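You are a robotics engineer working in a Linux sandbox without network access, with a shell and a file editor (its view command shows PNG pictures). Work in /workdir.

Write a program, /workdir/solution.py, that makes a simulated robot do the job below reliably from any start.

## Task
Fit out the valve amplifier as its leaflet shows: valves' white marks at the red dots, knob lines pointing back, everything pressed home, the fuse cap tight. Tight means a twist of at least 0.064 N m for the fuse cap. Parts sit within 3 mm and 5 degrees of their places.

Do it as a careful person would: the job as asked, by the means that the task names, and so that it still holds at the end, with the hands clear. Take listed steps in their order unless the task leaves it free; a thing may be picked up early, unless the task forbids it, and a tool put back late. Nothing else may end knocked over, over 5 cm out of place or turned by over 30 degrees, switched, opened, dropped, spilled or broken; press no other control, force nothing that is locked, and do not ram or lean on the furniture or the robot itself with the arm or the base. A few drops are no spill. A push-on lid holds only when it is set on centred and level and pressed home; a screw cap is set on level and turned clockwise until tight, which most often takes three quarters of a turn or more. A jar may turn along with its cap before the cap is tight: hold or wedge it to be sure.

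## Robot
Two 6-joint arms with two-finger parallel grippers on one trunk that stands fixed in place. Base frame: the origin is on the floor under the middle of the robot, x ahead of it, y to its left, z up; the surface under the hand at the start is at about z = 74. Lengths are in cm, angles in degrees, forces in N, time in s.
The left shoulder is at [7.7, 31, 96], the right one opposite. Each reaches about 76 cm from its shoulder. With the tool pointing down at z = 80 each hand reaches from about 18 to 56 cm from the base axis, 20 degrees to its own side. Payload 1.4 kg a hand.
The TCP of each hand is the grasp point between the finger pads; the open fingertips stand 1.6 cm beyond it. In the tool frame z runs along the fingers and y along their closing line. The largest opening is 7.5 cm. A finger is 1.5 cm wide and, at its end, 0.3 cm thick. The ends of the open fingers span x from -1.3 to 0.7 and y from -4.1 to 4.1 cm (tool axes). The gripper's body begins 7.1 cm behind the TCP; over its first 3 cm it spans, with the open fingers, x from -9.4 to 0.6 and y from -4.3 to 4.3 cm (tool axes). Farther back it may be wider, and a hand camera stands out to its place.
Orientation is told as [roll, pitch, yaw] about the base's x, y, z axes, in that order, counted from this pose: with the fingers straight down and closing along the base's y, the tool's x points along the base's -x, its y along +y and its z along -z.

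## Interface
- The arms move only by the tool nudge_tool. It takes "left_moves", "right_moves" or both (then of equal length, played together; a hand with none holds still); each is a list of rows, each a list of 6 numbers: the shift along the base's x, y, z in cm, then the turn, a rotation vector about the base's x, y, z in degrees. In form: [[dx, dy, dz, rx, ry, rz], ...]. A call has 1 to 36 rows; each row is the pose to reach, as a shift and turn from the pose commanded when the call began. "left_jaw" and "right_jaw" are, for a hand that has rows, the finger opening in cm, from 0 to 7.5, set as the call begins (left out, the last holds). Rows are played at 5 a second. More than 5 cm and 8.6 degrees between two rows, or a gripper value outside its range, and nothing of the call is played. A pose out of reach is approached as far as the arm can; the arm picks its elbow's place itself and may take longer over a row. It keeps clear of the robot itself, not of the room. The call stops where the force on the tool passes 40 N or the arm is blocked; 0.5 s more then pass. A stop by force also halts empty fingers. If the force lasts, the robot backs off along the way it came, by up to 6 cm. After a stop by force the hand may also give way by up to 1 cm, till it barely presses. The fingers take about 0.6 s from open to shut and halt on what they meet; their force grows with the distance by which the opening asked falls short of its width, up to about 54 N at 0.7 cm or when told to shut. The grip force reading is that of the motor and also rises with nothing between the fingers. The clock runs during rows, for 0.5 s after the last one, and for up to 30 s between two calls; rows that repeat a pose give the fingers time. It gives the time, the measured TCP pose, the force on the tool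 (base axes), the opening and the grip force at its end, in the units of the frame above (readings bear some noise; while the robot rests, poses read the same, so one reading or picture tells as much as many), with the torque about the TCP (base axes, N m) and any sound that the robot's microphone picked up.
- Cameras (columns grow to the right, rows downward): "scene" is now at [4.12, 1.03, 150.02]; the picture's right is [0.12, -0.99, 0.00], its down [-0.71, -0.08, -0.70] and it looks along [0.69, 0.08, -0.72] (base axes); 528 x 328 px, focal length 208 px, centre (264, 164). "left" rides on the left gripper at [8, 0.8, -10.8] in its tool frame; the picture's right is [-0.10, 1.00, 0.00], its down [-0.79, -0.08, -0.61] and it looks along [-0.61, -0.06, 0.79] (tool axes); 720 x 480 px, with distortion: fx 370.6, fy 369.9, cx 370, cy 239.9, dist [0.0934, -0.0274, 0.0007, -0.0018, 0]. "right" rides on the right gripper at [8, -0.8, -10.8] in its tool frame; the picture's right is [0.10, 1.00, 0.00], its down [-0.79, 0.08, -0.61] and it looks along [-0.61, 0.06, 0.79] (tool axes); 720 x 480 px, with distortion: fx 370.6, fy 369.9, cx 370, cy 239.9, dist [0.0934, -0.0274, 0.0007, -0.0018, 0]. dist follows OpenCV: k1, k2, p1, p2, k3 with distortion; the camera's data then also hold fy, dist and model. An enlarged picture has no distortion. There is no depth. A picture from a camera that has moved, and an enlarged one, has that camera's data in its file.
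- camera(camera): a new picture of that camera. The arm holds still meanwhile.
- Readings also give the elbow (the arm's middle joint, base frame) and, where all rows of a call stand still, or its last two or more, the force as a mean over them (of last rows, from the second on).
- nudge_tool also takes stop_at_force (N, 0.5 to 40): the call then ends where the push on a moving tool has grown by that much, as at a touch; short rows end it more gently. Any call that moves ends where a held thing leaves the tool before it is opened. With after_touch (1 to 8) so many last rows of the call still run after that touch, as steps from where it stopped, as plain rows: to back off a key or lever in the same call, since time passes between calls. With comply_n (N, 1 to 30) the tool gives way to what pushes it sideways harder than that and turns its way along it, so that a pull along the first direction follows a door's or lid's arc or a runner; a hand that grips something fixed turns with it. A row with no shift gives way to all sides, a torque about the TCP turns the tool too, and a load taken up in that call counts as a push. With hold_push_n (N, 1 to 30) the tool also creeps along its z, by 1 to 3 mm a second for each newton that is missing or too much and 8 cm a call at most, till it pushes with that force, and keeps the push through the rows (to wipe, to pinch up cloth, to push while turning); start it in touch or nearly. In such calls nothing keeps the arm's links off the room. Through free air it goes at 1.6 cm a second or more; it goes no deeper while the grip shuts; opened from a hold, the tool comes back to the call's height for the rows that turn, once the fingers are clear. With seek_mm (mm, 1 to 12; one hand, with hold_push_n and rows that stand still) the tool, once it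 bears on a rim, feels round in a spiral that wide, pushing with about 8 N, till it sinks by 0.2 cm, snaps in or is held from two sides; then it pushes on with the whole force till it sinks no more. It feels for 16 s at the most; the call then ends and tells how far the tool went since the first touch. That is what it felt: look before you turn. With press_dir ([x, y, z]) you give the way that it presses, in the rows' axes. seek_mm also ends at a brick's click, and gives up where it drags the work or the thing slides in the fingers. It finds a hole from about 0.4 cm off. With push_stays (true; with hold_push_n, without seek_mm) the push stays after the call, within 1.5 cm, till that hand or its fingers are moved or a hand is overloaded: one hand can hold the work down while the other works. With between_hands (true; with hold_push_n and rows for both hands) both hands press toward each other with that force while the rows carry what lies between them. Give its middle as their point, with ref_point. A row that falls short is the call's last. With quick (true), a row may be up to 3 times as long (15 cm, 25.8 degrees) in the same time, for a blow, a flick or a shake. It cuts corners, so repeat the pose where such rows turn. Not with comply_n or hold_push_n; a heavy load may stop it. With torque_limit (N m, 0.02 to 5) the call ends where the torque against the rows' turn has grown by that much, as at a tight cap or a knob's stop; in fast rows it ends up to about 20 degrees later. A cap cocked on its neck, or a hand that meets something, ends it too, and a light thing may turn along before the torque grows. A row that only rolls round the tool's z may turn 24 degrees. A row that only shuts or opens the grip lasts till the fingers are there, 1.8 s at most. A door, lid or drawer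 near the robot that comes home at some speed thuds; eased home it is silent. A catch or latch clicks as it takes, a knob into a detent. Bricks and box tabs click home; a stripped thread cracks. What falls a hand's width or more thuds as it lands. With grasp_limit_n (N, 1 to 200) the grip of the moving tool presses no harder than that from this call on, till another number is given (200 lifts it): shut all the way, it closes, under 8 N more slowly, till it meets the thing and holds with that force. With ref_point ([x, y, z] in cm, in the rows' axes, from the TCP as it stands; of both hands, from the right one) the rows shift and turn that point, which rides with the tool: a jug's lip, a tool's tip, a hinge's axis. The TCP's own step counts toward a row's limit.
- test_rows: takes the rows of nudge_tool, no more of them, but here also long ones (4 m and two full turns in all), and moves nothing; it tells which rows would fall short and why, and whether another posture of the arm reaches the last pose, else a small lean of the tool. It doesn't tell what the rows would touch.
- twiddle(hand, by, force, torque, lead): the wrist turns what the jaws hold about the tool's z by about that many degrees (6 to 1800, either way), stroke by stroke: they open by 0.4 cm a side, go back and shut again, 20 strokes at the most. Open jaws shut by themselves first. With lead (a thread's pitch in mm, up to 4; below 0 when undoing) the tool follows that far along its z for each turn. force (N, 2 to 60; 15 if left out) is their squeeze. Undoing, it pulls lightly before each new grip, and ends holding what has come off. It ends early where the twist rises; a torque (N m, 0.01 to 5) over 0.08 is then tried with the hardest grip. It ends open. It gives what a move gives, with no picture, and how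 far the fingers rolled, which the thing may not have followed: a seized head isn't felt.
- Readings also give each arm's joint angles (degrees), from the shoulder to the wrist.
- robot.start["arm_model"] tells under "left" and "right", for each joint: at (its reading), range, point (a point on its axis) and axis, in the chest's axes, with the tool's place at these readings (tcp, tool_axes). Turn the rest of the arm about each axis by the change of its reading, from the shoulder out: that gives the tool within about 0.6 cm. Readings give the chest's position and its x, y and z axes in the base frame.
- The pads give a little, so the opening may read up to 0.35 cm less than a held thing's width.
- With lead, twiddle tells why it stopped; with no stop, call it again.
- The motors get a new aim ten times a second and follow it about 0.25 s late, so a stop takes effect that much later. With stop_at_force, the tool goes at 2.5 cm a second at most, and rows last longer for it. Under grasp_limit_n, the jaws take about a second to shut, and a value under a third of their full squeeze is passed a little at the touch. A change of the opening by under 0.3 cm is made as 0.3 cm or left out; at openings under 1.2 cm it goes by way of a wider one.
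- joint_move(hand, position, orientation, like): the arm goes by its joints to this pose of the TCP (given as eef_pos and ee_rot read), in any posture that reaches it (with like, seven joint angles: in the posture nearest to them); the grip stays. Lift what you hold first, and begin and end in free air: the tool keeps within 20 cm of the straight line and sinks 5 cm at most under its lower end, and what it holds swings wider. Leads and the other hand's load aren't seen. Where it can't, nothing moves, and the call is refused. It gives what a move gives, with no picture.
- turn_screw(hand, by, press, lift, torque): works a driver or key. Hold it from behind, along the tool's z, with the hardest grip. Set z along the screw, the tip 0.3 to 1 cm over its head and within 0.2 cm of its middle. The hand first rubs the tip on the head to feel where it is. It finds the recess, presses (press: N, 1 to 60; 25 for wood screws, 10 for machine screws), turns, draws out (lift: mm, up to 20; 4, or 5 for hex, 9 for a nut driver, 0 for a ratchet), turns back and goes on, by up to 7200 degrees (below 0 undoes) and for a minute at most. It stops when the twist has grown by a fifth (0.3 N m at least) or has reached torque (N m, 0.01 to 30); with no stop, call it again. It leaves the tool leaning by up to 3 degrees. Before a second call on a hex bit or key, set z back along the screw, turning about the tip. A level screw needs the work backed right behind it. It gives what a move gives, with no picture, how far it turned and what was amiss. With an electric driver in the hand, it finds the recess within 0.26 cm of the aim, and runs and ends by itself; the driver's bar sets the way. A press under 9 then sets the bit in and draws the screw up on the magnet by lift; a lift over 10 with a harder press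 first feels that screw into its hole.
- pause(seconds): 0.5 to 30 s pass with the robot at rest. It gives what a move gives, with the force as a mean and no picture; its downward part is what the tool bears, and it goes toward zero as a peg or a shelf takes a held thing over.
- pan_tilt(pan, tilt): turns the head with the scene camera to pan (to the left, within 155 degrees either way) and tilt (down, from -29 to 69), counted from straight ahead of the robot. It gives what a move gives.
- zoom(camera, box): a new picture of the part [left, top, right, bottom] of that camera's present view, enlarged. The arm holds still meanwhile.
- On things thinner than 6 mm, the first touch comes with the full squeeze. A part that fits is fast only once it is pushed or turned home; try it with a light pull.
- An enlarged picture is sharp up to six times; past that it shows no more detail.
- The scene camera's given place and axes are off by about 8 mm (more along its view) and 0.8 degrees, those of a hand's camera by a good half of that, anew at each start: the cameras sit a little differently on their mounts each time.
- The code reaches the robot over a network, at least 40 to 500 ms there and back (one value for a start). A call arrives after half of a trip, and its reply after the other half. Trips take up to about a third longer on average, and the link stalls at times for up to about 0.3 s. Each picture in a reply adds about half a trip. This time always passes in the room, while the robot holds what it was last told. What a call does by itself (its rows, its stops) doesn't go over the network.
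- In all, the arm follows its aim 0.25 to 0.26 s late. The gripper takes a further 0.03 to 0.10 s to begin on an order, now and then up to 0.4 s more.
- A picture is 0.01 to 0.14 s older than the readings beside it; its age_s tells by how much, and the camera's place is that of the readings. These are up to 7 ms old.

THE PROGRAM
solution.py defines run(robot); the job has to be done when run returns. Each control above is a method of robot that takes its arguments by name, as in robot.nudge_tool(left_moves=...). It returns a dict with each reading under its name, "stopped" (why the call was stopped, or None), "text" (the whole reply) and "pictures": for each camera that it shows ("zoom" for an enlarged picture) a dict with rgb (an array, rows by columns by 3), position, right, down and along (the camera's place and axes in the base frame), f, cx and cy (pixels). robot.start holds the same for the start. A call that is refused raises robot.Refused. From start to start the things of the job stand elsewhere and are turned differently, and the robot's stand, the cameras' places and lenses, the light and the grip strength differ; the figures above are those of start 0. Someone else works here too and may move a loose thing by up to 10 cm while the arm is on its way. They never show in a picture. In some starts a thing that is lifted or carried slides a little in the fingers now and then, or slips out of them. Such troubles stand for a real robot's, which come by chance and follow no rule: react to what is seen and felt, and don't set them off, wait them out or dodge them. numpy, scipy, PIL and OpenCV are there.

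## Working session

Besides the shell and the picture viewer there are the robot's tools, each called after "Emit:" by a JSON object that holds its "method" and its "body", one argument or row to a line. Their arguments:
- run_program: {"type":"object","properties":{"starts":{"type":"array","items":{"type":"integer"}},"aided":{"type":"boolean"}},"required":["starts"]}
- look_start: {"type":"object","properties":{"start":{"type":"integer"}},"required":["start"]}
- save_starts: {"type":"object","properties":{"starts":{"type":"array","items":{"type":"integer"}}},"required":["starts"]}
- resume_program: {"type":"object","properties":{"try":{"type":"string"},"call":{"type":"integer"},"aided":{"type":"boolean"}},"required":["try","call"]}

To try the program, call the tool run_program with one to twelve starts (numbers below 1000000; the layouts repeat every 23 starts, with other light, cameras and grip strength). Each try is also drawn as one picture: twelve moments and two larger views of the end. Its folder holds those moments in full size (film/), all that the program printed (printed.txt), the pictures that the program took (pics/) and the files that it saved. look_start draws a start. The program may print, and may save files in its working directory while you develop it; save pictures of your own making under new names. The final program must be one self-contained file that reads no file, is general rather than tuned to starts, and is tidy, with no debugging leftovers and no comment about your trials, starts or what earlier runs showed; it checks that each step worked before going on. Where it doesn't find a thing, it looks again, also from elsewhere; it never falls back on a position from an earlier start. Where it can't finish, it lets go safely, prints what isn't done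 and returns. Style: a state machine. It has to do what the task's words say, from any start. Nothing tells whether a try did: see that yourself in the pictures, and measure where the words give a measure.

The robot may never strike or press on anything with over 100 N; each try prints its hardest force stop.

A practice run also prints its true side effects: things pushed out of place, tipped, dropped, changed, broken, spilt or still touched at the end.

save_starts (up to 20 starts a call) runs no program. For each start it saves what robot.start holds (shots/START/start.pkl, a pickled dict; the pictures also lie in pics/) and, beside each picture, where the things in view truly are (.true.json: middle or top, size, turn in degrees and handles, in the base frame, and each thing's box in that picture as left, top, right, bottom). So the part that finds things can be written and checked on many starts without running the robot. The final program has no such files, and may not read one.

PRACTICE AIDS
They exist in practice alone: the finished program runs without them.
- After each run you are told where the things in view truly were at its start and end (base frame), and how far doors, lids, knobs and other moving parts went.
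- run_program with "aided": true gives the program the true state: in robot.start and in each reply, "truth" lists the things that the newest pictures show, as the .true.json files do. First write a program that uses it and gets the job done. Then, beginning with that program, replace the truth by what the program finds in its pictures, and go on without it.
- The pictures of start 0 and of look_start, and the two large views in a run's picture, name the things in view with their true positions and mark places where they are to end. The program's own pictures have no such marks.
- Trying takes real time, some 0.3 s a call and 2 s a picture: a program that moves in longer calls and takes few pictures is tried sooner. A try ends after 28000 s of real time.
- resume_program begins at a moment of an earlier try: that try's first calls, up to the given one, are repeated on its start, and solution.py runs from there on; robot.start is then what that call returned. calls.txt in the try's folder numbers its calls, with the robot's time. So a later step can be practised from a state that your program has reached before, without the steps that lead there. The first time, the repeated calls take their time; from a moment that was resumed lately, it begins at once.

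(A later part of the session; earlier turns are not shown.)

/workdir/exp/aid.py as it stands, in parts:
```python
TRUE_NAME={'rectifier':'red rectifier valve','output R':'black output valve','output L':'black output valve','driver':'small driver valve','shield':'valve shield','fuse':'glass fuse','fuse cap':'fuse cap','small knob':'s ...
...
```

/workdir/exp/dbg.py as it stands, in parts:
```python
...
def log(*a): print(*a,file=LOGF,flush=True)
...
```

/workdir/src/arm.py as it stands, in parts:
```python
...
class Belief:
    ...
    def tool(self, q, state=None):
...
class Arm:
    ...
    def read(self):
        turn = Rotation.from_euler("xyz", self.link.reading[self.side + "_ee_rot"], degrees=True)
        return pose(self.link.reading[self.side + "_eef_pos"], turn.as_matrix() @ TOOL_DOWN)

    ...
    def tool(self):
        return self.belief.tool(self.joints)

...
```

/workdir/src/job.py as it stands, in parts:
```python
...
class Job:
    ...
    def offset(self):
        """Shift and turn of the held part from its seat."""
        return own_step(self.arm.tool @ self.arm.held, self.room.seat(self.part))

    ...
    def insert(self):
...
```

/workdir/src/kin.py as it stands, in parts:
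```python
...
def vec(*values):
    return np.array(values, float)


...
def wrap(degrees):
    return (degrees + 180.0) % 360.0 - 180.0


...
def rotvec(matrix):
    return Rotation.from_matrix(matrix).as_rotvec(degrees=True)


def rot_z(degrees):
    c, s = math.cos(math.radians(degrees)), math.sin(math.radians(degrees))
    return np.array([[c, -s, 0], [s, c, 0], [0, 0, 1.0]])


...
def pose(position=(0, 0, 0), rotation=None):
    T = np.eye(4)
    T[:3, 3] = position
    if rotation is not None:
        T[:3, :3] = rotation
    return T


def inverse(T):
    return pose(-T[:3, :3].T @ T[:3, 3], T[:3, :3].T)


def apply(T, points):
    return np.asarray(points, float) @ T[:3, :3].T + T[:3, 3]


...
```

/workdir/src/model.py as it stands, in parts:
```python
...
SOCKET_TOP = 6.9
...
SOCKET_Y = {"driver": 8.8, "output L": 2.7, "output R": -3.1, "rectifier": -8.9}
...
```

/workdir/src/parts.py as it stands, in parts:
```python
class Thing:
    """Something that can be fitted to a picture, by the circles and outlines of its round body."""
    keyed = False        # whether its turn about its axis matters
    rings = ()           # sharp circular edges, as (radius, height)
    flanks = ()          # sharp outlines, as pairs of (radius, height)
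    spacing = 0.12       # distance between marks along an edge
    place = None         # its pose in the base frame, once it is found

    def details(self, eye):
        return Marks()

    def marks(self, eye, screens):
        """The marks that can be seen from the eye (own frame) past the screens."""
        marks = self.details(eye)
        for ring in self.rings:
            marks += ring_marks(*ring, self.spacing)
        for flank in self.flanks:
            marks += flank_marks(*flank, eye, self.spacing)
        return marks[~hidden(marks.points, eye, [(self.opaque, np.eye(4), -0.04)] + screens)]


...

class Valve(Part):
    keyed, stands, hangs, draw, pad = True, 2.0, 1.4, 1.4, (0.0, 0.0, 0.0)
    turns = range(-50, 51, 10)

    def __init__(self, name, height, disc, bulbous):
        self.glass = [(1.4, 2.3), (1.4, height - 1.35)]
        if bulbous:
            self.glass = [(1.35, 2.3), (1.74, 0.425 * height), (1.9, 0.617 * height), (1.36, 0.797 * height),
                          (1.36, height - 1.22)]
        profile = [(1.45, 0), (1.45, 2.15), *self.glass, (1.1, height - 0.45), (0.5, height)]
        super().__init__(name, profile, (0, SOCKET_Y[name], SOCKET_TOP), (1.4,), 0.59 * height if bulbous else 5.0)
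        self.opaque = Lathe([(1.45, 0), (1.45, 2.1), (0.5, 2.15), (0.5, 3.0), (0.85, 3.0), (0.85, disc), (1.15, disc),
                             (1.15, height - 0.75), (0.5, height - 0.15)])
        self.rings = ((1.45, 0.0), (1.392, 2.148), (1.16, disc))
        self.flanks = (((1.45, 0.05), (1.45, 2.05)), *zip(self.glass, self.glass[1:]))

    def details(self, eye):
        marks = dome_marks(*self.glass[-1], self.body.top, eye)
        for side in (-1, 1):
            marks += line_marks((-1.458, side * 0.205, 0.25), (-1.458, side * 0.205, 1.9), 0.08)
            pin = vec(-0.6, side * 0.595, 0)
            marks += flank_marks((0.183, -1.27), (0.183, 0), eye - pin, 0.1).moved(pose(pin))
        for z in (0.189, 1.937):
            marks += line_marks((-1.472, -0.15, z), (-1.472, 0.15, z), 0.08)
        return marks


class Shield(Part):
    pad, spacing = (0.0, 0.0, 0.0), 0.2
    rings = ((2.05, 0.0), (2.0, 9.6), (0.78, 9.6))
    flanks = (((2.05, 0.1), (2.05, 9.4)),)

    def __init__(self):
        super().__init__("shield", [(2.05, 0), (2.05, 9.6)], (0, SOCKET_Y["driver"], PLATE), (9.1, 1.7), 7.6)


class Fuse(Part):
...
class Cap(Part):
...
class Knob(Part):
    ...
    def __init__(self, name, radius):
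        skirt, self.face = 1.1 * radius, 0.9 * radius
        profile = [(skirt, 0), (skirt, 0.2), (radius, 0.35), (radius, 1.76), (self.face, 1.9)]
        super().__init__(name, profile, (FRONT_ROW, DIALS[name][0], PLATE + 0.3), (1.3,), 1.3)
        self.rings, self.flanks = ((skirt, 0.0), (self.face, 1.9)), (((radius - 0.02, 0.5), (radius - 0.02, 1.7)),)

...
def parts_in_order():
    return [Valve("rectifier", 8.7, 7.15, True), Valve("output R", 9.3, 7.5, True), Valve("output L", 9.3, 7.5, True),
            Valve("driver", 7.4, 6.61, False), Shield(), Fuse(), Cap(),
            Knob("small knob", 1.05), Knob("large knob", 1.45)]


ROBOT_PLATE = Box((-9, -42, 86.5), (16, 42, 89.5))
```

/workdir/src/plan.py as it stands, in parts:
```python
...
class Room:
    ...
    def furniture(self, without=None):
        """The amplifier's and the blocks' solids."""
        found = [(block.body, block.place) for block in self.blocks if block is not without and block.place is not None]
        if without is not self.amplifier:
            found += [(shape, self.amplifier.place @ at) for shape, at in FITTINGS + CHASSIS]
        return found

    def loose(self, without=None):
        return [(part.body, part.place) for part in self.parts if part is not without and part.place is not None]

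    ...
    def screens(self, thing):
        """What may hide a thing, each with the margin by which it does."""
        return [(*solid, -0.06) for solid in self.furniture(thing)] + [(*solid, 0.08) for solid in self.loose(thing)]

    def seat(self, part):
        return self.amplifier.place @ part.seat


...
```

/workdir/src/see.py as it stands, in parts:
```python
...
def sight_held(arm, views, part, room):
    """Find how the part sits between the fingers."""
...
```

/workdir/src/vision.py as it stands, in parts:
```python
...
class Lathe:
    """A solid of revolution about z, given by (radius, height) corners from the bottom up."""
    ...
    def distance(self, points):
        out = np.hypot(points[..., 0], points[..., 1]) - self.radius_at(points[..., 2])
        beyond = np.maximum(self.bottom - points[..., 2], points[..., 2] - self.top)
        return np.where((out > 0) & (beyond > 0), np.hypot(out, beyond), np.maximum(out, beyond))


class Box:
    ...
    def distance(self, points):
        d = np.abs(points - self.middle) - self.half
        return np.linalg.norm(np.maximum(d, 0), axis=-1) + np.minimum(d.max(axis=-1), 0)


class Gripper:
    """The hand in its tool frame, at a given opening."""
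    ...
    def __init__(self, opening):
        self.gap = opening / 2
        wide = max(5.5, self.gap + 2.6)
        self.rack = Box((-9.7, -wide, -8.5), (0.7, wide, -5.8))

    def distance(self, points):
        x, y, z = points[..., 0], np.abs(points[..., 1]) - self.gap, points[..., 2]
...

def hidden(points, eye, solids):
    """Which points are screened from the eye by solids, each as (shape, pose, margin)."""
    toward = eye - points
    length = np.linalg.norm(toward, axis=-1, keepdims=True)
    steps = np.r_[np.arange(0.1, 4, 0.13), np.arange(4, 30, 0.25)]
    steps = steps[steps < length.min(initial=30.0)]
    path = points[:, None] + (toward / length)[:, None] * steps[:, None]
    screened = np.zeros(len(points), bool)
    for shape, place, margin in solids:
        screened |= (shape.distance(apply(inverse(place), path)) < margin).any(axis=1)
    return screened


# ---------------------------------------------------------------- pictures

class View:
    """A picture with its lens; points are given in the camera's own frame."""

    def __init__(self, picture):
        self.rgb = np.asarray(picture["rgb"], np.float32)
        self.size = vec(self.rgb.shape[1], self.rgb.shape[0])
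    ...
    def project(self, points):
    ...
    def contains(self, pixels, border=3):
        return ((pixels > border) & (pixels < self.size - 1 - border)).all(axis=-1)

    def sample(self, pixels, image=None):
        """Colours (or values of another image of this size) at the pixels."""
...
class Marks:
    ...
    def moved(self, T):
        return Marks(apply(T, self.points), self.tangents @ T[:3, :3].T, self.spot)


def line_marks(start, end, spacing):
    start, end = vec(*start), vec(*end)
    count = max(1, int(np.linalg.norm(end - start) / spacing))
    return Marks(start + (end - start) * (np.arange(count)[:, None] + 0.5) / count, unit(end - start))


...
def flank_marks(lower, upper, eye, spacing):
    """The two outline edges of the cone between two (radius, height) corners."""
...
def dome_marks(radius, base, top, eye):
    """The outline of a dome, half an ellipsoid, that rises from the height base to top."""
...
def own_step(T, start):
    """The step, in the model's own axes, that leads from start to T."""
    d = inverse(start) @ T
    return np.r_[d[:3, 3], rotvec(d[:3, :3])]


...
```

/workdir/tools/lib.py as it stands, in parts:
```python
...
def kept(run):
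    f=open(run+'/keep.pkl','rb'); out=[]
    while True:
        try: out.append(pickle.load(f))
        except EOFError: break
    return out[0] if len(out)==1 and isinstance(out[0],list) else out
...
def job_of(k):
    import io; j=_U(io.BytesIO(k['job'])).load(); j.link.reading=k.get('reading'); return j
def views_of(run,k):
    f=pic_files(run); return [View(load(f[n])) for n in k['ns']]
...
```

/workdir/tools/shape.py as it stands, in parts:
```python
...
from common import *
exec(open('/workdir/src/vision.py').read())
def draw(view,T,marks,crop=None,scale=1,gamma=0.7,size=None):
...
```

```bash
cd /workdir && sed -n '/align rect/,$p' runs/027_start2/log.txt | sed -e 's/ Mz=.* T(/ T(/; s/dtool=.*off=/off=/' | cut -c1-170 | head -58
```

```text
[21] align rectifier t=34 cpu=6 
   #22 nudge5 t=37 off=[-0.07  0.01  1.91 -0.19  0.42  0.01] tr=[ 0.16  0.75 -0.18 -0.23  0.3   0.22] Fz=1 T(53.9, -7.0, 86.3)/0/2 
   #23 nudge1 t=38 off=[ 0.11  0.05  1.72 -0.    0.17 -0.03] tr=[ 0.2   0.4  -0.34  0.    0.54  0.16] Fz=1 T(54.0, -6.9, 86.1)/0/2 
  #24 sight amplifier 0.81/162 off=[ 0.11 -0.03  1.67 -0.04  0.19 -0.09] 0.1s
  #25 held rectifier 0.88/235 off=[ 0.11 -0.04  1.68 -0.34  0.02  0.1 ] 0.3s
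   #26 nudge1 t=41 off=[ 0.01  0.06  1.66 -0.13  0.2   0.05] tr=[ 0.12  0.33 -0.31 -0.06 -0.14  0.24] Fz=0 T(54.0, -6.9, 86.0)/0/2 
   #27 nudge1 t=42 off=[ 0.04 -0.03  1.62 -0.21  0.17  0.  ] tr=[ 0.17  0.27 -0.35 -0.13  0.26  0.26] Fz=-1 T(53.9, -6.9, 86.0)/0/2 
   #28 nudge1 t=43 off=[ 0.23  0.15  1.7   0.12 -0.24  0.01] tr=[ 0.09  0.22 -0.27  0.22 -0.22  0.11] Fz=1 T(54.1, -6.8, 86.1)/0/2 
  #29 sight amplifier 0.81/159 off=[ 0.26  0.14  1.71  0.08 -0.32  0.02] 0.1s
   #30 nudge1 t=44 off=[ 0.15  0.03  1.69 -0.1  -0.07 -0.04] tr=[ 0.1   0.19 -0.19  0.43 -0.23  0.1 ] Fz=1 T(54.0, -6.8, 86.0)/0/2 
   #31 nudge1 t=45 off=[-0.08 -0.02  1.6  -0.35  0.37  0.01] tr=[ 0.01  0.1  -0.09  0.15 -0.45  0.07] Fz=-0 T(53.8, -6.9, 86.0)/0/1 
   #32 nudge1 t=46 off=[ 0.05  0.05  1.64 -0.08  0.15  0.02] tr=[ 0.06  0.09 -0.11 -0.12 -0.21  0.03] Fz=1 T(53.9, -6.8, 86.0)/0/2 
  #33 sight amplifier 0.83/162 off=[ 0.04  0.1   1.63 -0.02  0.16  0.08] 0.1s
[33] insert rectifier t=46 cpu=7 
   #34 nudge5 t=49 off=[ 0.    0.05  1.49 -0.09  0.35  0.08] tr=[ 0.09  1.44 -0.05 -0.16 -0.13  0.05] Fz=4 T(53.9, -6.8, 86.0)/0/2 
   #35 nudge8 t=51 off=[ 0.02  0.11  1.46 -0.23  0.51  0.13] tr=[-0.01  1.87  0.58 -0.6  -0.17  0.05] Fz=4 T(53.9, -6.8, 86.0)/0/1 
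  #36 height 1.60 read 1.46 at 3.0 N T(53.9, -6.8, 86.0)/0/1
   #37 nudge7 t=54 off=[-0.01  0.09  1.74 -0.05  0.25  0.08] tr=[ 0.02 -1.32 -0.01 -0.28 -0.1  -0.  ] Fz=-2 T(53.9, -6.8, 86.1)/0/1 
[37] align rectifier t=54 cpu=7 
   #38 nudge1 t=55 off=[ 0.09 -0.16  2.12 -0.24  0.29 -0.22] tr=[-0.05 -0.71 -0.47  0.01  0.18 -0.11] Fz=-1 T(53.9, -6.9, 86.5)/0/1 
   #39 nudge1 t=56 off=[0.16 0.1  2.09 0.18 0.12 0.09] tr=[-0.11  0.71 -0.43 -0.12 -0.28 -0.04] Fz=-1 T(54.0, -6.7, 86.5)/0/1 
  #40 sight amplifier 0.82/164 off=[0.15 0.18 2.1  0.21 0.09 0.15] 0.1s
  #41 held rectifier 0.88/236 off=[ 0.1   0.12  2.09 -0.41  0.57  0.25] 0.3s
   #42 nudge1 t=58 off=[ 0.18  0.07  1.94 -0.52  0.64 -0.1 ] tr=[-0.06  0.22 -0.05 -0.41  0.19  0.13] Fz=-2 T(54.1, -6.7, 86.4)/0/1 
  #43 sight amplifier 0.83/159 off=[ 0.15  0.14  1.96 -0.45  0.65  0.03] 0.1s
[43] insert rectifier t=58 cpu=7 
   #44 nudge7 t=61 off=[ 0.31  0.23  1.51 -0.49  0.74 -0.18] tr=[-0.07  1.17  0.36 -0.03  0.04 -0.09] Fz=-0 T(54.3, -6.7, 86.0)/0/1 
   #45 nudge8 t=64 off=[ 0.63  0.47  1.49 -0.21  0.21 -0.03] tr=[-0.12  1.92  0.6   0.6   0.09 -0.01] Fz=4 T(54.6, -6.5, 86.0)/0/2 
  #46 height 1.60 read 1.49 at 3.0 N T(54.6, -6.5, 86.0)/0/2
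   #47 nudge7 t=66 off=[ 0.34  0.32  1.65 -0.45  0.65  0.02] tr=[-0.1  -1.55  0.43 -0.31  0.07  0.05] Fz=-1 T(54.3, -6.6, 86.0)/0/1 
[47] align rectifier t=66 cpu=7 
   #48 nudge2 t=68 off=[ 0.09  0.11  1.85 -0.19  0.42 -0.07] tr=[-0.26 -1.26  0.41 -0.43 -0.36 -0.37] Fz=0 T(53.9, -6.8, 86.1)/0/1 
  #49 sight amplifier 0.81/159 off=[ 0.02  0.1   1.75 -0.31  0.56 -0.08] 0.1s
  #50 held rectifier 0.88/237 off=[ 0.    0.07  1.75 -0.67  0.68  0.05] 0.3s
   #51 nudge1 t=70 off=[ 0.02  0.01  1.71 -0.86  0.72  0.04] tr=[-0.21 -1.14  0.5  -0.87  0.2  -0.22] Fz=-1 T(54.0, -6.8, 86.1)/0/1 
   #52 nudge1 t=71 off=[ 0.13  0.05  1.74 -0.6   0.49 -0.06] tr=[-0.11 -0.83  0.22 -0.73  0.26  0.2 ] Fz=-0 T(54.1, -6.8, 86.2)/0/1 
  #53 sight amplifier 0.80/158 off=[ 0.16  0.08  1.79 -0.56  0.4  -0.04] 0.1s
[53] insert rectifier t=71 cpu=8 
   #54 nudge6 t=74 off=[ 0.5   0.25  1.49 -0.49  0.22 -0.25] tr=[-0.12  0.91  0.94 -0.28  0.07 -0.03] Fz=2 T(54.4, -6.6, 86.0)/0/2 
   #55 nudge8 t=76 off=[ 0.77  0.46  1.45 -0.18 -0.41 -0.2 ] tr=[-0.18  2.14  0.54  0.77  0.04 -0.04] Fz=5 T(54.7, -6.5, 86.0)/0/2 
  #56 height 1.60 read 1.45 at 3.0 N T(54.7, -6.5, 86.0)/0/2
   #57 nudge7 t=79 off=[ 0.39  0.24  1.68 -0.38  0.15 -0.29] tr=[-0.08 -1.34  0.23 -0.33  0.07 -0.1 ] Fz=-0 T(54.3, -6.7, 86.0)/0/1 
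[57] align rectifier t=79 cpu=8 
   #58 nudge1 t=80 off=[ 0.23  0.14  2.07 -0.15  0.02  0.11] tr=[-0.27 -1.06  0.43 -0.25 -0.39 -0.14] Fz=0 T(54.1, -6.8, 86.5)/0/1 
   #59 nudge1 t=81 off=[-0.03 -0.05  1.88 -0.4   0.46 -0.14] tr=[-0.19 -0.7  -0.16  0.17  0.13  0.1 ] Fz=-1 T(53.9, -6.9, 86.2)/0/1 
   #60 nudge1 t=82 off=[-0.05  0.    1.87 -0.32  0.49 -0.09] tr=[-0.17 -0.59 -0.1  -0.58 -0.22  0.06] Fz=-2 T(53.9, -6.9, 86.2)/0/1 
   #61 nudge1 t=83 off=[ 0.23  0.14  2.04 -0.04 -0.05 -0.03] tr=[-0.13 -0.47  0.09 -0.63 -0.13  0.1 ] Fz=-1 T(54.1, -6.8, 86.4)/0/2 
  #62 sight amplifier 0.82/159 off=[ 0.25  0.11  2.04 -0.09 -0.1  -0.06] 0.1s
  #63 held rectifier 0.88/237 off=[ 0.23  0.06  2.03 -0.8   0.03  0.11] 0.3s
   #64 nudge1 t=85 off=[ 0.17  0.11  2.02 -0.67  0.18 -0.19] tr=[-0.13 -0.38  0.09  0.16 -0.12  0.11] Fz=-1 T(54.1, -6.8, 86.4)/0/2 
  #65 sight amplifier 0.83/160 off=[ 0.18  0.09  2.03 -0.67  0.17 -0.22] 0.1s
[65] insert rectifier t=85 cpu=9 
   #66 nudge7 t=88 off=[-0.15 -0.08  1.19 -1.05  1.3  -0.22] tr=[-0.04  1.22 -0.01 -0.15  0.07  0.07] Fz=3 T(53.8, -6.9, 85.7)/0/0 
   #67 nudge6 t=90 off=[-0.16 -0.02  1.11 -1.17  1.37 -0.27] tr=[-0.13  1.69  0.23 -0.25 -0.09 -0.04] Fz=4 T(53.8, -6.9, 85.6)/0/0 
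  #68 height 1.30 read 1.11 at 3.0 N T(53.8, -6.9, 85.6)/0/0
Traceback (most recent call last):
  File "solution.py", line 1612, in drive
    state=state()
```

```bash
cd /workdir && python3 - <<'E'
s=open('src/vision.py').read()
a=s.index('def hidden('); b=s.index('# ---------------------------------------------------------------- pictures')
s=s[:a]+'''def hidden(points, eye, solids):
    """Which points are screened from the eye by solids, each as (shape, pose, margin)."""
    screened = np.zeros(len(points), bool)
    for shape, place, margin in solids:
        back = inverse(place)
        start = apply(back, points)
        way = apply(back, eye) - start + 1e-9
        length = np.linalg.norm(way, axis=1)
        way /= length[:, None]
        first, last = (shape.low - margin - start) / way, (shape.high + margin - start) / way
        near = np.maximum(np.minimum(first, last).max(axis=1), 0.1)
        far = np.minimum(np.maximum(first, last).min(axis=1), length)
        hit = (near < far) & ~screened
        if hit.any():
            steps = np.linspace(near[hit], far[hit], int(np.clip((far - near)[hit].max() / 0.13, 4, 70)), axis=1)
            screened[hit] = (shape.distance(start[hit, None] + way[hit, None] * steps[..., None]) < margin).any(axis=1)
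    return screened


'''+s[b:]
s=s.replace('''        self.rack = Box((-9.7, -wide, -8.5), (0.7, wide, -5.8))
''','''        self.rack = Box((-9.7, -wide, -8.5), (0.7, wide, -5.8))
        self.low, self.high = self.rack.low, vec(0.7, wide, self.Z[-1])
''')
open('src/vision.py','w').write(s)

s=open('src/parts.py').read()
a=s.index('class Valve(Part):'); b=s.index('class Shield(Part):')
s=s[:a]+'''class Valve(Part):
    keyed, stands, hangs, draw, pad = True, 2.0, 1.4, 1.4, (0.0, 0.0, 0.0)
    turns = range(-50, 51, 10)
    badge = Badge([(-1.48, z) for z in np.linspace(0.4, 1.7, 6)], 8.2)

    def __init__(self, name, height, collar, disc, bulbous):
        self.glass, self.collar = [(1.4, 2.3), (1.4, height - 1.35)], collar
        if bulbous:
            self.glass = [(1.35, 2.3), (1.74, 0.425 * height), (1.9, 0.617 * height), (1.36, 0.797 * height),
                          (1.36, height - 1.22)]
        profile = [(1.46, 0), (1.46, collar), *self.glass, (1.1, height - 0.45), (0.5, height)]
        super().__init__(name, profile, (0, SOCKET_Y[name], SOCKET_TOP), (1.45,), 0.59 * height if bulbous else 5.0)
        self.opaque = Lathe([(1.46, 0), (1.46, collar), (0.5, collar), (0.5, 3.0), (0.85, 3.0), (0.85, disc),
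                             (1.15, disc), (1.15, height - 0.75), (0.5, height - 0.15)])
        self.rings = ((1.46, 0.0), (1.46, collar), (1.362, collar), (1.16, disc))
        self.flanks = (((1.46, 0.05), (1.46, 2.05)), *zip(self.glass, self.glass[1:]))

    def details(self, eye):
        marks = dome_marks(*self.glass[-1], self.body.top, eye)
        for side in (-1, 1):
            marks += line_marks((-1.474, side * 0.21, 0.25), (-1.474, side * 0.21, 1.85), 0.08)
            pin = vec(-0.6, side * 0.595, 0)
            marks += flank_marks((0.184, -1.27), (0.184, 0), eye - pin, 0.1).moved(pose(pin))
        for z in (0.18, self.collar - 0.18):
            marks += line_marks((-1.474, -0.15, z), (-1.474, 0.15, z), 0.08)
        return marks


'''+s[b:]
s=s.replace('''class Thing:''','''class Badge:
    """A stripe that shows how a round thing is turned: (x, z) points along its middle, and half its angle."""

    def __init__(self, points, half):
        self.points, self.half = np.insert(np.array(points, float), 1, 0.0, axis=1), half

    def turn(self, view, T, solids):
        """By how many degrees the thing at T has to be turned for its stripe to match the picture, or None."""
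        points = np.array([self.points @ rot_z(angle).T for angle in range(360)])
        pixels = view.project(apply(T, points))
        seen = ~hidden(points.reshape(-1, 3), inverse(T)[:3, 3], solids).reshape(360, -1) & view.contains(pixels)
        shade = np.log(view.sample(pixels) + 8) * seen[..., None]

        def mean(offset, reach):
            total, count = (np.roll(ndimage.uniform_filter1d(a.sum(axis=1).astype(float), 2 * reach + 1, 0, mode="wrap"),
                                    -offset, 0) for a in (shade, seen))
            return total / np.maximum(count, 0.01)[:, None], count > 0.3 * len(self.points)

        (inside, known), (left, left_known), (right, right_known) = (
            mean(0, int(self.half) - 1), mean(int(self.half) + 5, 3), mean(-int(self.half) - 5, 3))
        contrast = np.sqrt(np.maximum(((inside - left) * (inside - right)).sum(axis=1), 0))
        contrast *= known & left_known & right_known
        best = int(contrast.argmax())
        rival = contrast[np.abs(wrap(np.arange(360) - best)) > 2 * self.half].max()
        self.last = contrast[best], rival
        return float(wrap(best)) if contrast[best] > max(0.2, 1.8 * rival) else None


class Thing:''',1)
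s=s.replace('''    keyed = False        # whether its turn about its axis matters
''','''    keyed = False        # whether its turn about its axis matters
    badge = None         # the stripe that shows this turn
''')
s=s.replace('''        self.rings, self.flanks = ((skirt, 0.0), (self.face, 1.9))''','''        self.badge = Badge([(x * self.face, 1.92) for x in np.linspace(0.45, 0.9, 6)], 7.0 / self.face)
        self.rings, self.flanks = ((skirt, 0.0), (self.face, 1.9))''')
a=s.index('    return [Valve("rectifier"'); b=s.index('            Knob("small knob"')
s=s[:a]+'''    return [Valve("rectifier", 8.7, 2.087, 7.15, True), Valve("output R", 9.3, 2.11, 7.5, True),
            Valve("output L", 9.3, 2.11, 7.5, True), Valve("driver", 7.4, 2.16, 6.61, False), Shield(), Fuse(), Cap(),
'''+s[b:]
open('src/parts.py','w').write(s)
s=open('src/plan.py').read()
s=s.replace('''        return [(*solid, -0.06) for solid in self.furniture(thing)] + [(*solid, 0.08) for solid in self.loose(thing)]
''','''        return ([(*solid, -0.06) for solid in self.furniture(thing)] + [(*solid, 0.08) for solid in self.loose(thing)]
                + [(ROBOT_PLATE, np.eye(4), 0.3)])
''')
open('src/plan.py','w').write(s)
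E
cat >> tools/lib.py <<'E'
def fresh(j):
    for p,f in zip(j.room.parts,parts_in_order()):
        k={a:getattr(p,a) for a in ('place','fitted')}; p.__dict__.clear(); p.__dict__.update(f.__dict__); p.__dict__.update(k)
    return j
E
cat > /tmp/a.py <<'E'
exec(open('/workdir/tools/lib.py').read())
for run in sorted(glob.glob('runs/02[67]*')):
    K=[k for k in kept(run) if 'ns' in k]
    for k in K:
        if k['name']=='amplifier' or not k['support']: continue
        j=fresh(job_of(k)); arm=j.arms[k['side']=='right']; p=[t for t in j.room.parts if t.name==k['name']][0]
        if not p.badge: continue
        v=views_of(run,k)[-1]; T=k['T']; back=inverse(arm.tool@arm.mount@T)
        sol=[(p.opaque,np.eye(4),-.0),(Gripper(arm.opening),inverse(arm.mount@T),.1)]+[(s,back@a,m) for s,a,m in j.room.screens(p)]
        t=p.badge.turn(v,T,sol); ts=[x for x in k['reading']['truth'] if x['name']==TRUE_NAME[p.name]]; W=arm.tool@arm.mount@T
        tr=min(ts,key=lambda x:np.linalg.norm(W[:3,3]-x['centre'])) if ts else None
        out='%s %d %s %s turn %s true %.0f c %.2f/%.2f'%(run[5:],k['ns'][-1],k['kind'],p.name,t,wrap(tr['yaw']+90-rotvec(W[:3,:3])[2]) if tr else np.nan,*p.badge.last)
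        if k['kind']=='held' and isinstance(p,Valve):
            j.arm=arm; j.part=p; old=own_step(arm.tool@arm.mount@T,j.room.seat(p)); f=sight_held(arm,[v],p,j.room); out+=' %.2f old %s new %s'%(f.support,old[[0,1,2,4]],j.offset()[[0,1,2,4]])
        print(out)
E
python3 /tmp/a.py 2>&1 | cut -c1-190
```

```text
026_start0 483 sight small knob turn 0.0 true -1 c 1.15/0.02
026_start0 487 sight small knob turn 1.0 true -0 c 0.73/0.03
026_start0 491 sight small knob turn 0.0 true 1 c 0.41/0.03
026_start0 497 held small knob turn None true -0 c 0.16/0.07
026_start0 503 held small knob turn 1.0 true 0 c 0.22/0.10
026_start0 519 held small knob turn None true -0 c 0.19/0.08
026_start0 522 sight small knob turn 0.0 true 0 c 1.02/0.18
026_start0 526 sight large knob turn 0.0 true 1 c 0.76/0.02
026_start0 530 sight large knob turn 0.0 true 1 c 0.47/0.01
026_start0 533 sight large knob turn None true 3 c 0.18/0.03
026_start0 539 held large knob turn None true 1 c 0.17/0.03
026_start0 543 held large knob turn 0.0 true -0 c 0.52/0.14
026_start0 557 held large knob turn 0.0 true -0 c 0.49/0.18
026_start0 567 held large knob turn 0.0 true -0 c 0.56/0.15
026_start0 579 held large knob turn 0.0 true -0 c 0.33/0.10
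026_start0 582 sight large knob turn 0.0 true -1 c 0.38/0.02
027_start1 8 sight rectifier turn None true 0 c 0.00/0.00
027_start1 24 held rectifier turn 0.0 true 0 c 1.97/0.85 0.78 old [-0.6  -0.26  4.03  3.04] new [-0.53 -0.23  4.    2.45]
027_start1 28 held rectifier turn 0.0 true 0 c 1.81/0.72 0.77 old [ 0.06 -0.06  1.76  0.12] new [ 0.11 -0.03  1.74 -0.17]
027_start1 41 held rectifier turn 0.0 true -0 c 1.85/0.78 0.77 old [0.09 0.09 1.91 0.23] new [ 0.18  0.13  1.88 -0.94]
027_start1 51 held rectifier turn 0.0 true 0 c 1.84/0.76 0.77 old [ 0.04 -0.03  1.84  0.35] new [ 0.13  0.01  1.8  -1.17]
027_start1 68 held rectifier turn 0.0 true -0 c 1.84/0.78 0.79 old [0.25 0.23 2.06 0.14] new [ 0.35  0.28  2.02 -1.41]
027_start11 8 sight rectifier turn 0.0 true -0 c 2.05/0.38
027_start11 10 sight rectifier turn 0.0 true -0 c 2.14/0.48
027_start11 12 sight rectifier turn 0.0 true -0 c 2.21/0.49
027_start11 19 held rectifier turn 0.0 true 0 c 1.92/0.57 0.82 old [-0.4  -0.39  4.45  2.05] new [-0.33 -0.39  4.37  1.99]
027_start11 25 held rectifier turn 0.0 true -0 c 1.63/0.77 0.81 old [0.14 0.06 1.77 0.53] new [ 0.22  0.07  1.69 -0.03]
027_start11 34 held rectifier turn 0.0 true 0 c 1.59/0.41 0.84 old [-0.04 -0.02  0.03 -0.66] new [-0.08 -0.01  0.1  -0.63]
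027_start11 37 sight rectifier turn 0.0 true 1 c 1.27/0.48
027_start11 41 sight output R turn 16.0 true 15 c 1.00/0.47
027_start11 43 sight output R turn None true 14 c 0.24/0.15
027_start11 52 sight output R turn 0.0 true -1 c 1.03/0.47
027_start11 54 sight output R turn 0.0 true -4 c 1.19/0.65
027_start11 57 sight output R turn None true -1 c 1.57/0.91
027_start11 63 held output R turn 0.0 true 0 c 1.25/0.59 0.85 old [-0.12 -0.34  4.49 -0.21] new [-0.06 -0.3   4.36 -0.31]
027_start11 69 held output R turn 1.0 true 0 c 1.27/0.54 0.83 old [0.24 0.09 1.83 0.45] new [0.3  0.13 1.72 0.36]
027_start11 81 held output R turn 1.0 true 0 c 1.20/0.50 0.86 old [ 0.25  0.14  2.09 -0.21] new [ 0.31  0.18  1.97 -0.36]
027_start11 90 held output R turn 1.0 true 1 c 1.01/0.55 0.86 old [-0.11 -0.05  0.2  -0.1 ] new [-0.04 -0.    0.05 -0.19]
027_start11 93 sight output R turn None true 1 c 0.72/0.48
027_start11 475 sight small knob turn 0.0 true 1 c 1.17/0.12
027_start11 478 sight small knob turn 1.0 true 0 c 0.84/0.13
027_start11 482 sight small knob turn 1.0 true 0 c 0.60/0.06
027_start11 489 held small knob turn 1.0 true -0 c 0.57/0.11
027_start11 493 held small knob turn 1.0 true -0 c 0.63/0.06
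027_start11 501 held small knob turn 1.0 true -0 c 0.55/0.12
027_start11 504 sight small knob turn 1.0 true -0 c 1.14/0.27
027_start11 508 sight large knob turn 0.0 true -0 c 0.98/0.04
027_start11 510 sight large knob turn 0.0 true -1 c 1.02/0.08
027_start11 514 sight large knob turn 0.0 true -1 c 0.45/0.03
027_start11 520 held large knob turn 0.0 true 0 c 0.64/0.03
027_start11 526 held large knob turn 0.0 true 0 c 0.68/0.06
027_start11 536 held large knob turn 0.0 true -0 c 0.60/0.03
027_start11 539 sight large knob turn 0.0 true 0 c 0.28/0.03
027_start13 8 sight rectifier turn 0.0 true 0 c 2.05/0.58
027_start13 11 sight rectifier turn 0.0 true 1 c 2.21/0.63
027_start13 18 sight rectifier turn 0.0 true -0 c 2.26/0.55
027_start13 28 held rectifier turn 0.0 true -0 c 1.94/0.63 0.87 old [-0.25 -0.17  4.9   2.02] new [-0.15 -0.22  4.84  0.55]
027_start13 33 held rectifier turn 0.0 true -0 c 2.11/0.55 0.82 old [ 0.17 -0.04  1.87 -1.15] new [ 0.19 -0.05  1.85  0.07]
027_start13 45 held rectifier turn 0.0 true 0 c 1.90/0.51 0.85 old [-0.08 -0.    0.1  -0.49] new [-0.07  0.    0.09  0.03]
027_start13 48 sight rectifier turn None true 0 c 0.18/0.15
027_start13 52 sight output R turn 1.0 true 2 c 2.32/0.86
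027_start13 54 sight output R turn 1.0 true 1 c 2.46/0.69
027_start13 56 sight output R turn 1.0 true 1 c 2.50/0.87
027_start13 62 held output R turn 0.0 true 0 c 2.22/0.58 0.88 old [-0.03  0.1   5.03  1.43] new [ 0.09  0.05  4.93 -0.74]
027_start13 66 held output R turn 0.0 true 1 c 2.16/0.89 0.81 old [ 0.16 -0.13  1.88 -1.59] new [ 0.23 -0.16  1.81 -1.68]
027_start13 83 held output R turn -1.0 true 0 c 2.03/0.95 0.87 old [-0.09  0.02  0.18  0.37] new [-0.02 -0.02  0.1   0.7 ]
027_start13 86 sight output R turn -1.0 true 0 c 1.70/0.71
027_start13 90 sight output L turn 0.0 true 0 c 2.74/0.58
027_start13 94 sight output L turn 0.0 true 0 c 2.79/0.72
027_start13 96 sight output L turn 0.0 true 0 c 2.82/0.64
027_start13 102 held output L turn 0.0 true 1 c 2.39/0.68 0.81 old [-0.18 -0.32  5.03  1.84] new [-0.03 -0.37  4.94 -0.08]
027_start13 108 held output L turn 0.0 true 0 c 2.24/0.92 0.76 old [ 0.12 -0.01  1.79 -1.48] new [0.09 0.   1.79 0.46]
027_start13 117 held output L turn 0.0 true 0 c 2.12/0.75 0.83 old [-0.01 -0.    0.56  1.09] new [-0.    0.01  0.58  0.81]
027_start13 122 held output L turn 0.0 true 0 c 2.14/0.60 0.85 old [-0.07 -0.01  0.15 -0.78] new [-0.05 -0.01  0.14 -0.58]
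027_start13 125 sight output L turn None true 0 c 0.00/0.00
027_start13 129 sight driver turn -19.0 true -19 c 1.00/0.29
027_start13 131 sight driver turn -17.0 true -17 c 1.63/0.73
027_start13 133 sight driver turn -17.0 true -16 c 1.69/0.92
027_start13 139 held driver turn -17.0 true -17 c 1.58/0.51 0.79 old [-0.02  0.06  4.69  0.68] new [-0.02  0.06  4.68  1.23]
027_start13 144 held driver turn -17.0 true -17 c 1.47/0.70 0.78 old [0.26 0.02 1.94 0.18] new [0.27 0.01 1.92 0.79]
027_start13 154 held driver turn -17.0 true -17 c 1.44/0.68 0.73 old [ 0.33 -0.08  1.87  0.61] new [ 0.34 -0.09  1.86  1.09]
027_start13 165 held driver turn -17.0 true -17 c 1.46/0.72 0.73 old [ 0.2  -0.04  1.86  0.82] new [ 0.2  -0.04  1.86  1.22]
027_start13 174 held driver turn -17.0 true -17 c 1.46/0.70 0.75 old [0.24 0.   1.81 0.88] new [ 0.24 -0.01  1.8   1.58]
027_start2 8 sight rectifier turn None true 0 c 0.00/0.00
027_start2 10 sight rectifier turn None true -0 c 0.00/0.00
027_start2 21 held rectifier turn 0.0 true -0 c 1.78/0.82 0.88 old [-0.48 -0.29  4.6   2.17] new [-0.37 -0.24  4.54  0.18]
027_start2 25 held rectifier turn 0.0 true 0 c 1.73/0.64 0.85 old [ 0.12 -0.04  1.67  0.03] new [ 0.17 -0.01  1.64  0.48]
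027_start2 41 held rectifier turn 0.0 true -0 c 1.75/0.74 0.79 old [0.11 0.12 2.09 0.6 ] new [0.18 0.16 2.04 1.1 ]
027_start2 50 held rectifier turn 0.0 true -0 c 1.74/0.67 0.81 old [0.01 0.07 1.74 0.77] new [0.08 0.1  1.7  1.23]
027_start2 63 held rectifier turn 0.0 true -0 c 1.74/0.77 0.79 old [0.24 0.07 2.03 0.09] new [0.3  0.1  2.   0.58]
```

```bash
cd /workdir && wc -l src/*.py exp/*.py tools/* && cat b.sh mk.sh
```

```text
   283 src/arm.py
   254 src/job.py
   146 src/kin.py
    60 src/model.py
   184 src/parts.py
   182 src/plan.py
    89 src/see.py
   353 src/vision.py
    18 exp/aid.py
    49 exp/base.py
     3 exp/blob.py
    14 exp/c1.py
    68 exp/dbg.py
    20 exp/e1.py
    30 exp/e2.py
    13 exp/e3.py
    30 exp/e4.py
    24 exp/e5.py
    32 exp/e6.py
    20 exp/e7.py
    21 exp/f1.py
    13 exp/g1.py
    16 exp/g2.py
    20 exp/h.py
     8 exp/r.py
    15 exp/s1.py
     1 exp/u.py
    56 tools/ba.py
    17 tools/bias.py
     4 tools/blob.py
     3 tools/brief.sh
    30 tools/cal_fuse.py
    28 tools/cal_knob.py
    24 tools/cal_valve.py
    11 tools/caprange.py
    46 tools/common.py
     9 tools/fit.py
    20 tools/glass.py
    30 tools/glass2.py
    50 tools/lib.py
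    14 tools/mont.py
    25 tools/parts1.py
    28 tools/parts2.py
    10 tools/plans.py
    15 tools/plot5.py
    42 tools/shape.py
    19 tools/stiff.py
  2447 total
#!/bin/bash
cd /workdir; ./mk.sh src/{kin,vision,model,parts,arm,plan,see,job}.py exp/{aid,dbg}.py "$@"
#!/bin/bash
# concatenate parts into solution.py
cd /workdir
out=""
for f in "$@"; do cat $f; echo; echo; done > solution.py
python3 -m py_compile solution.py
```

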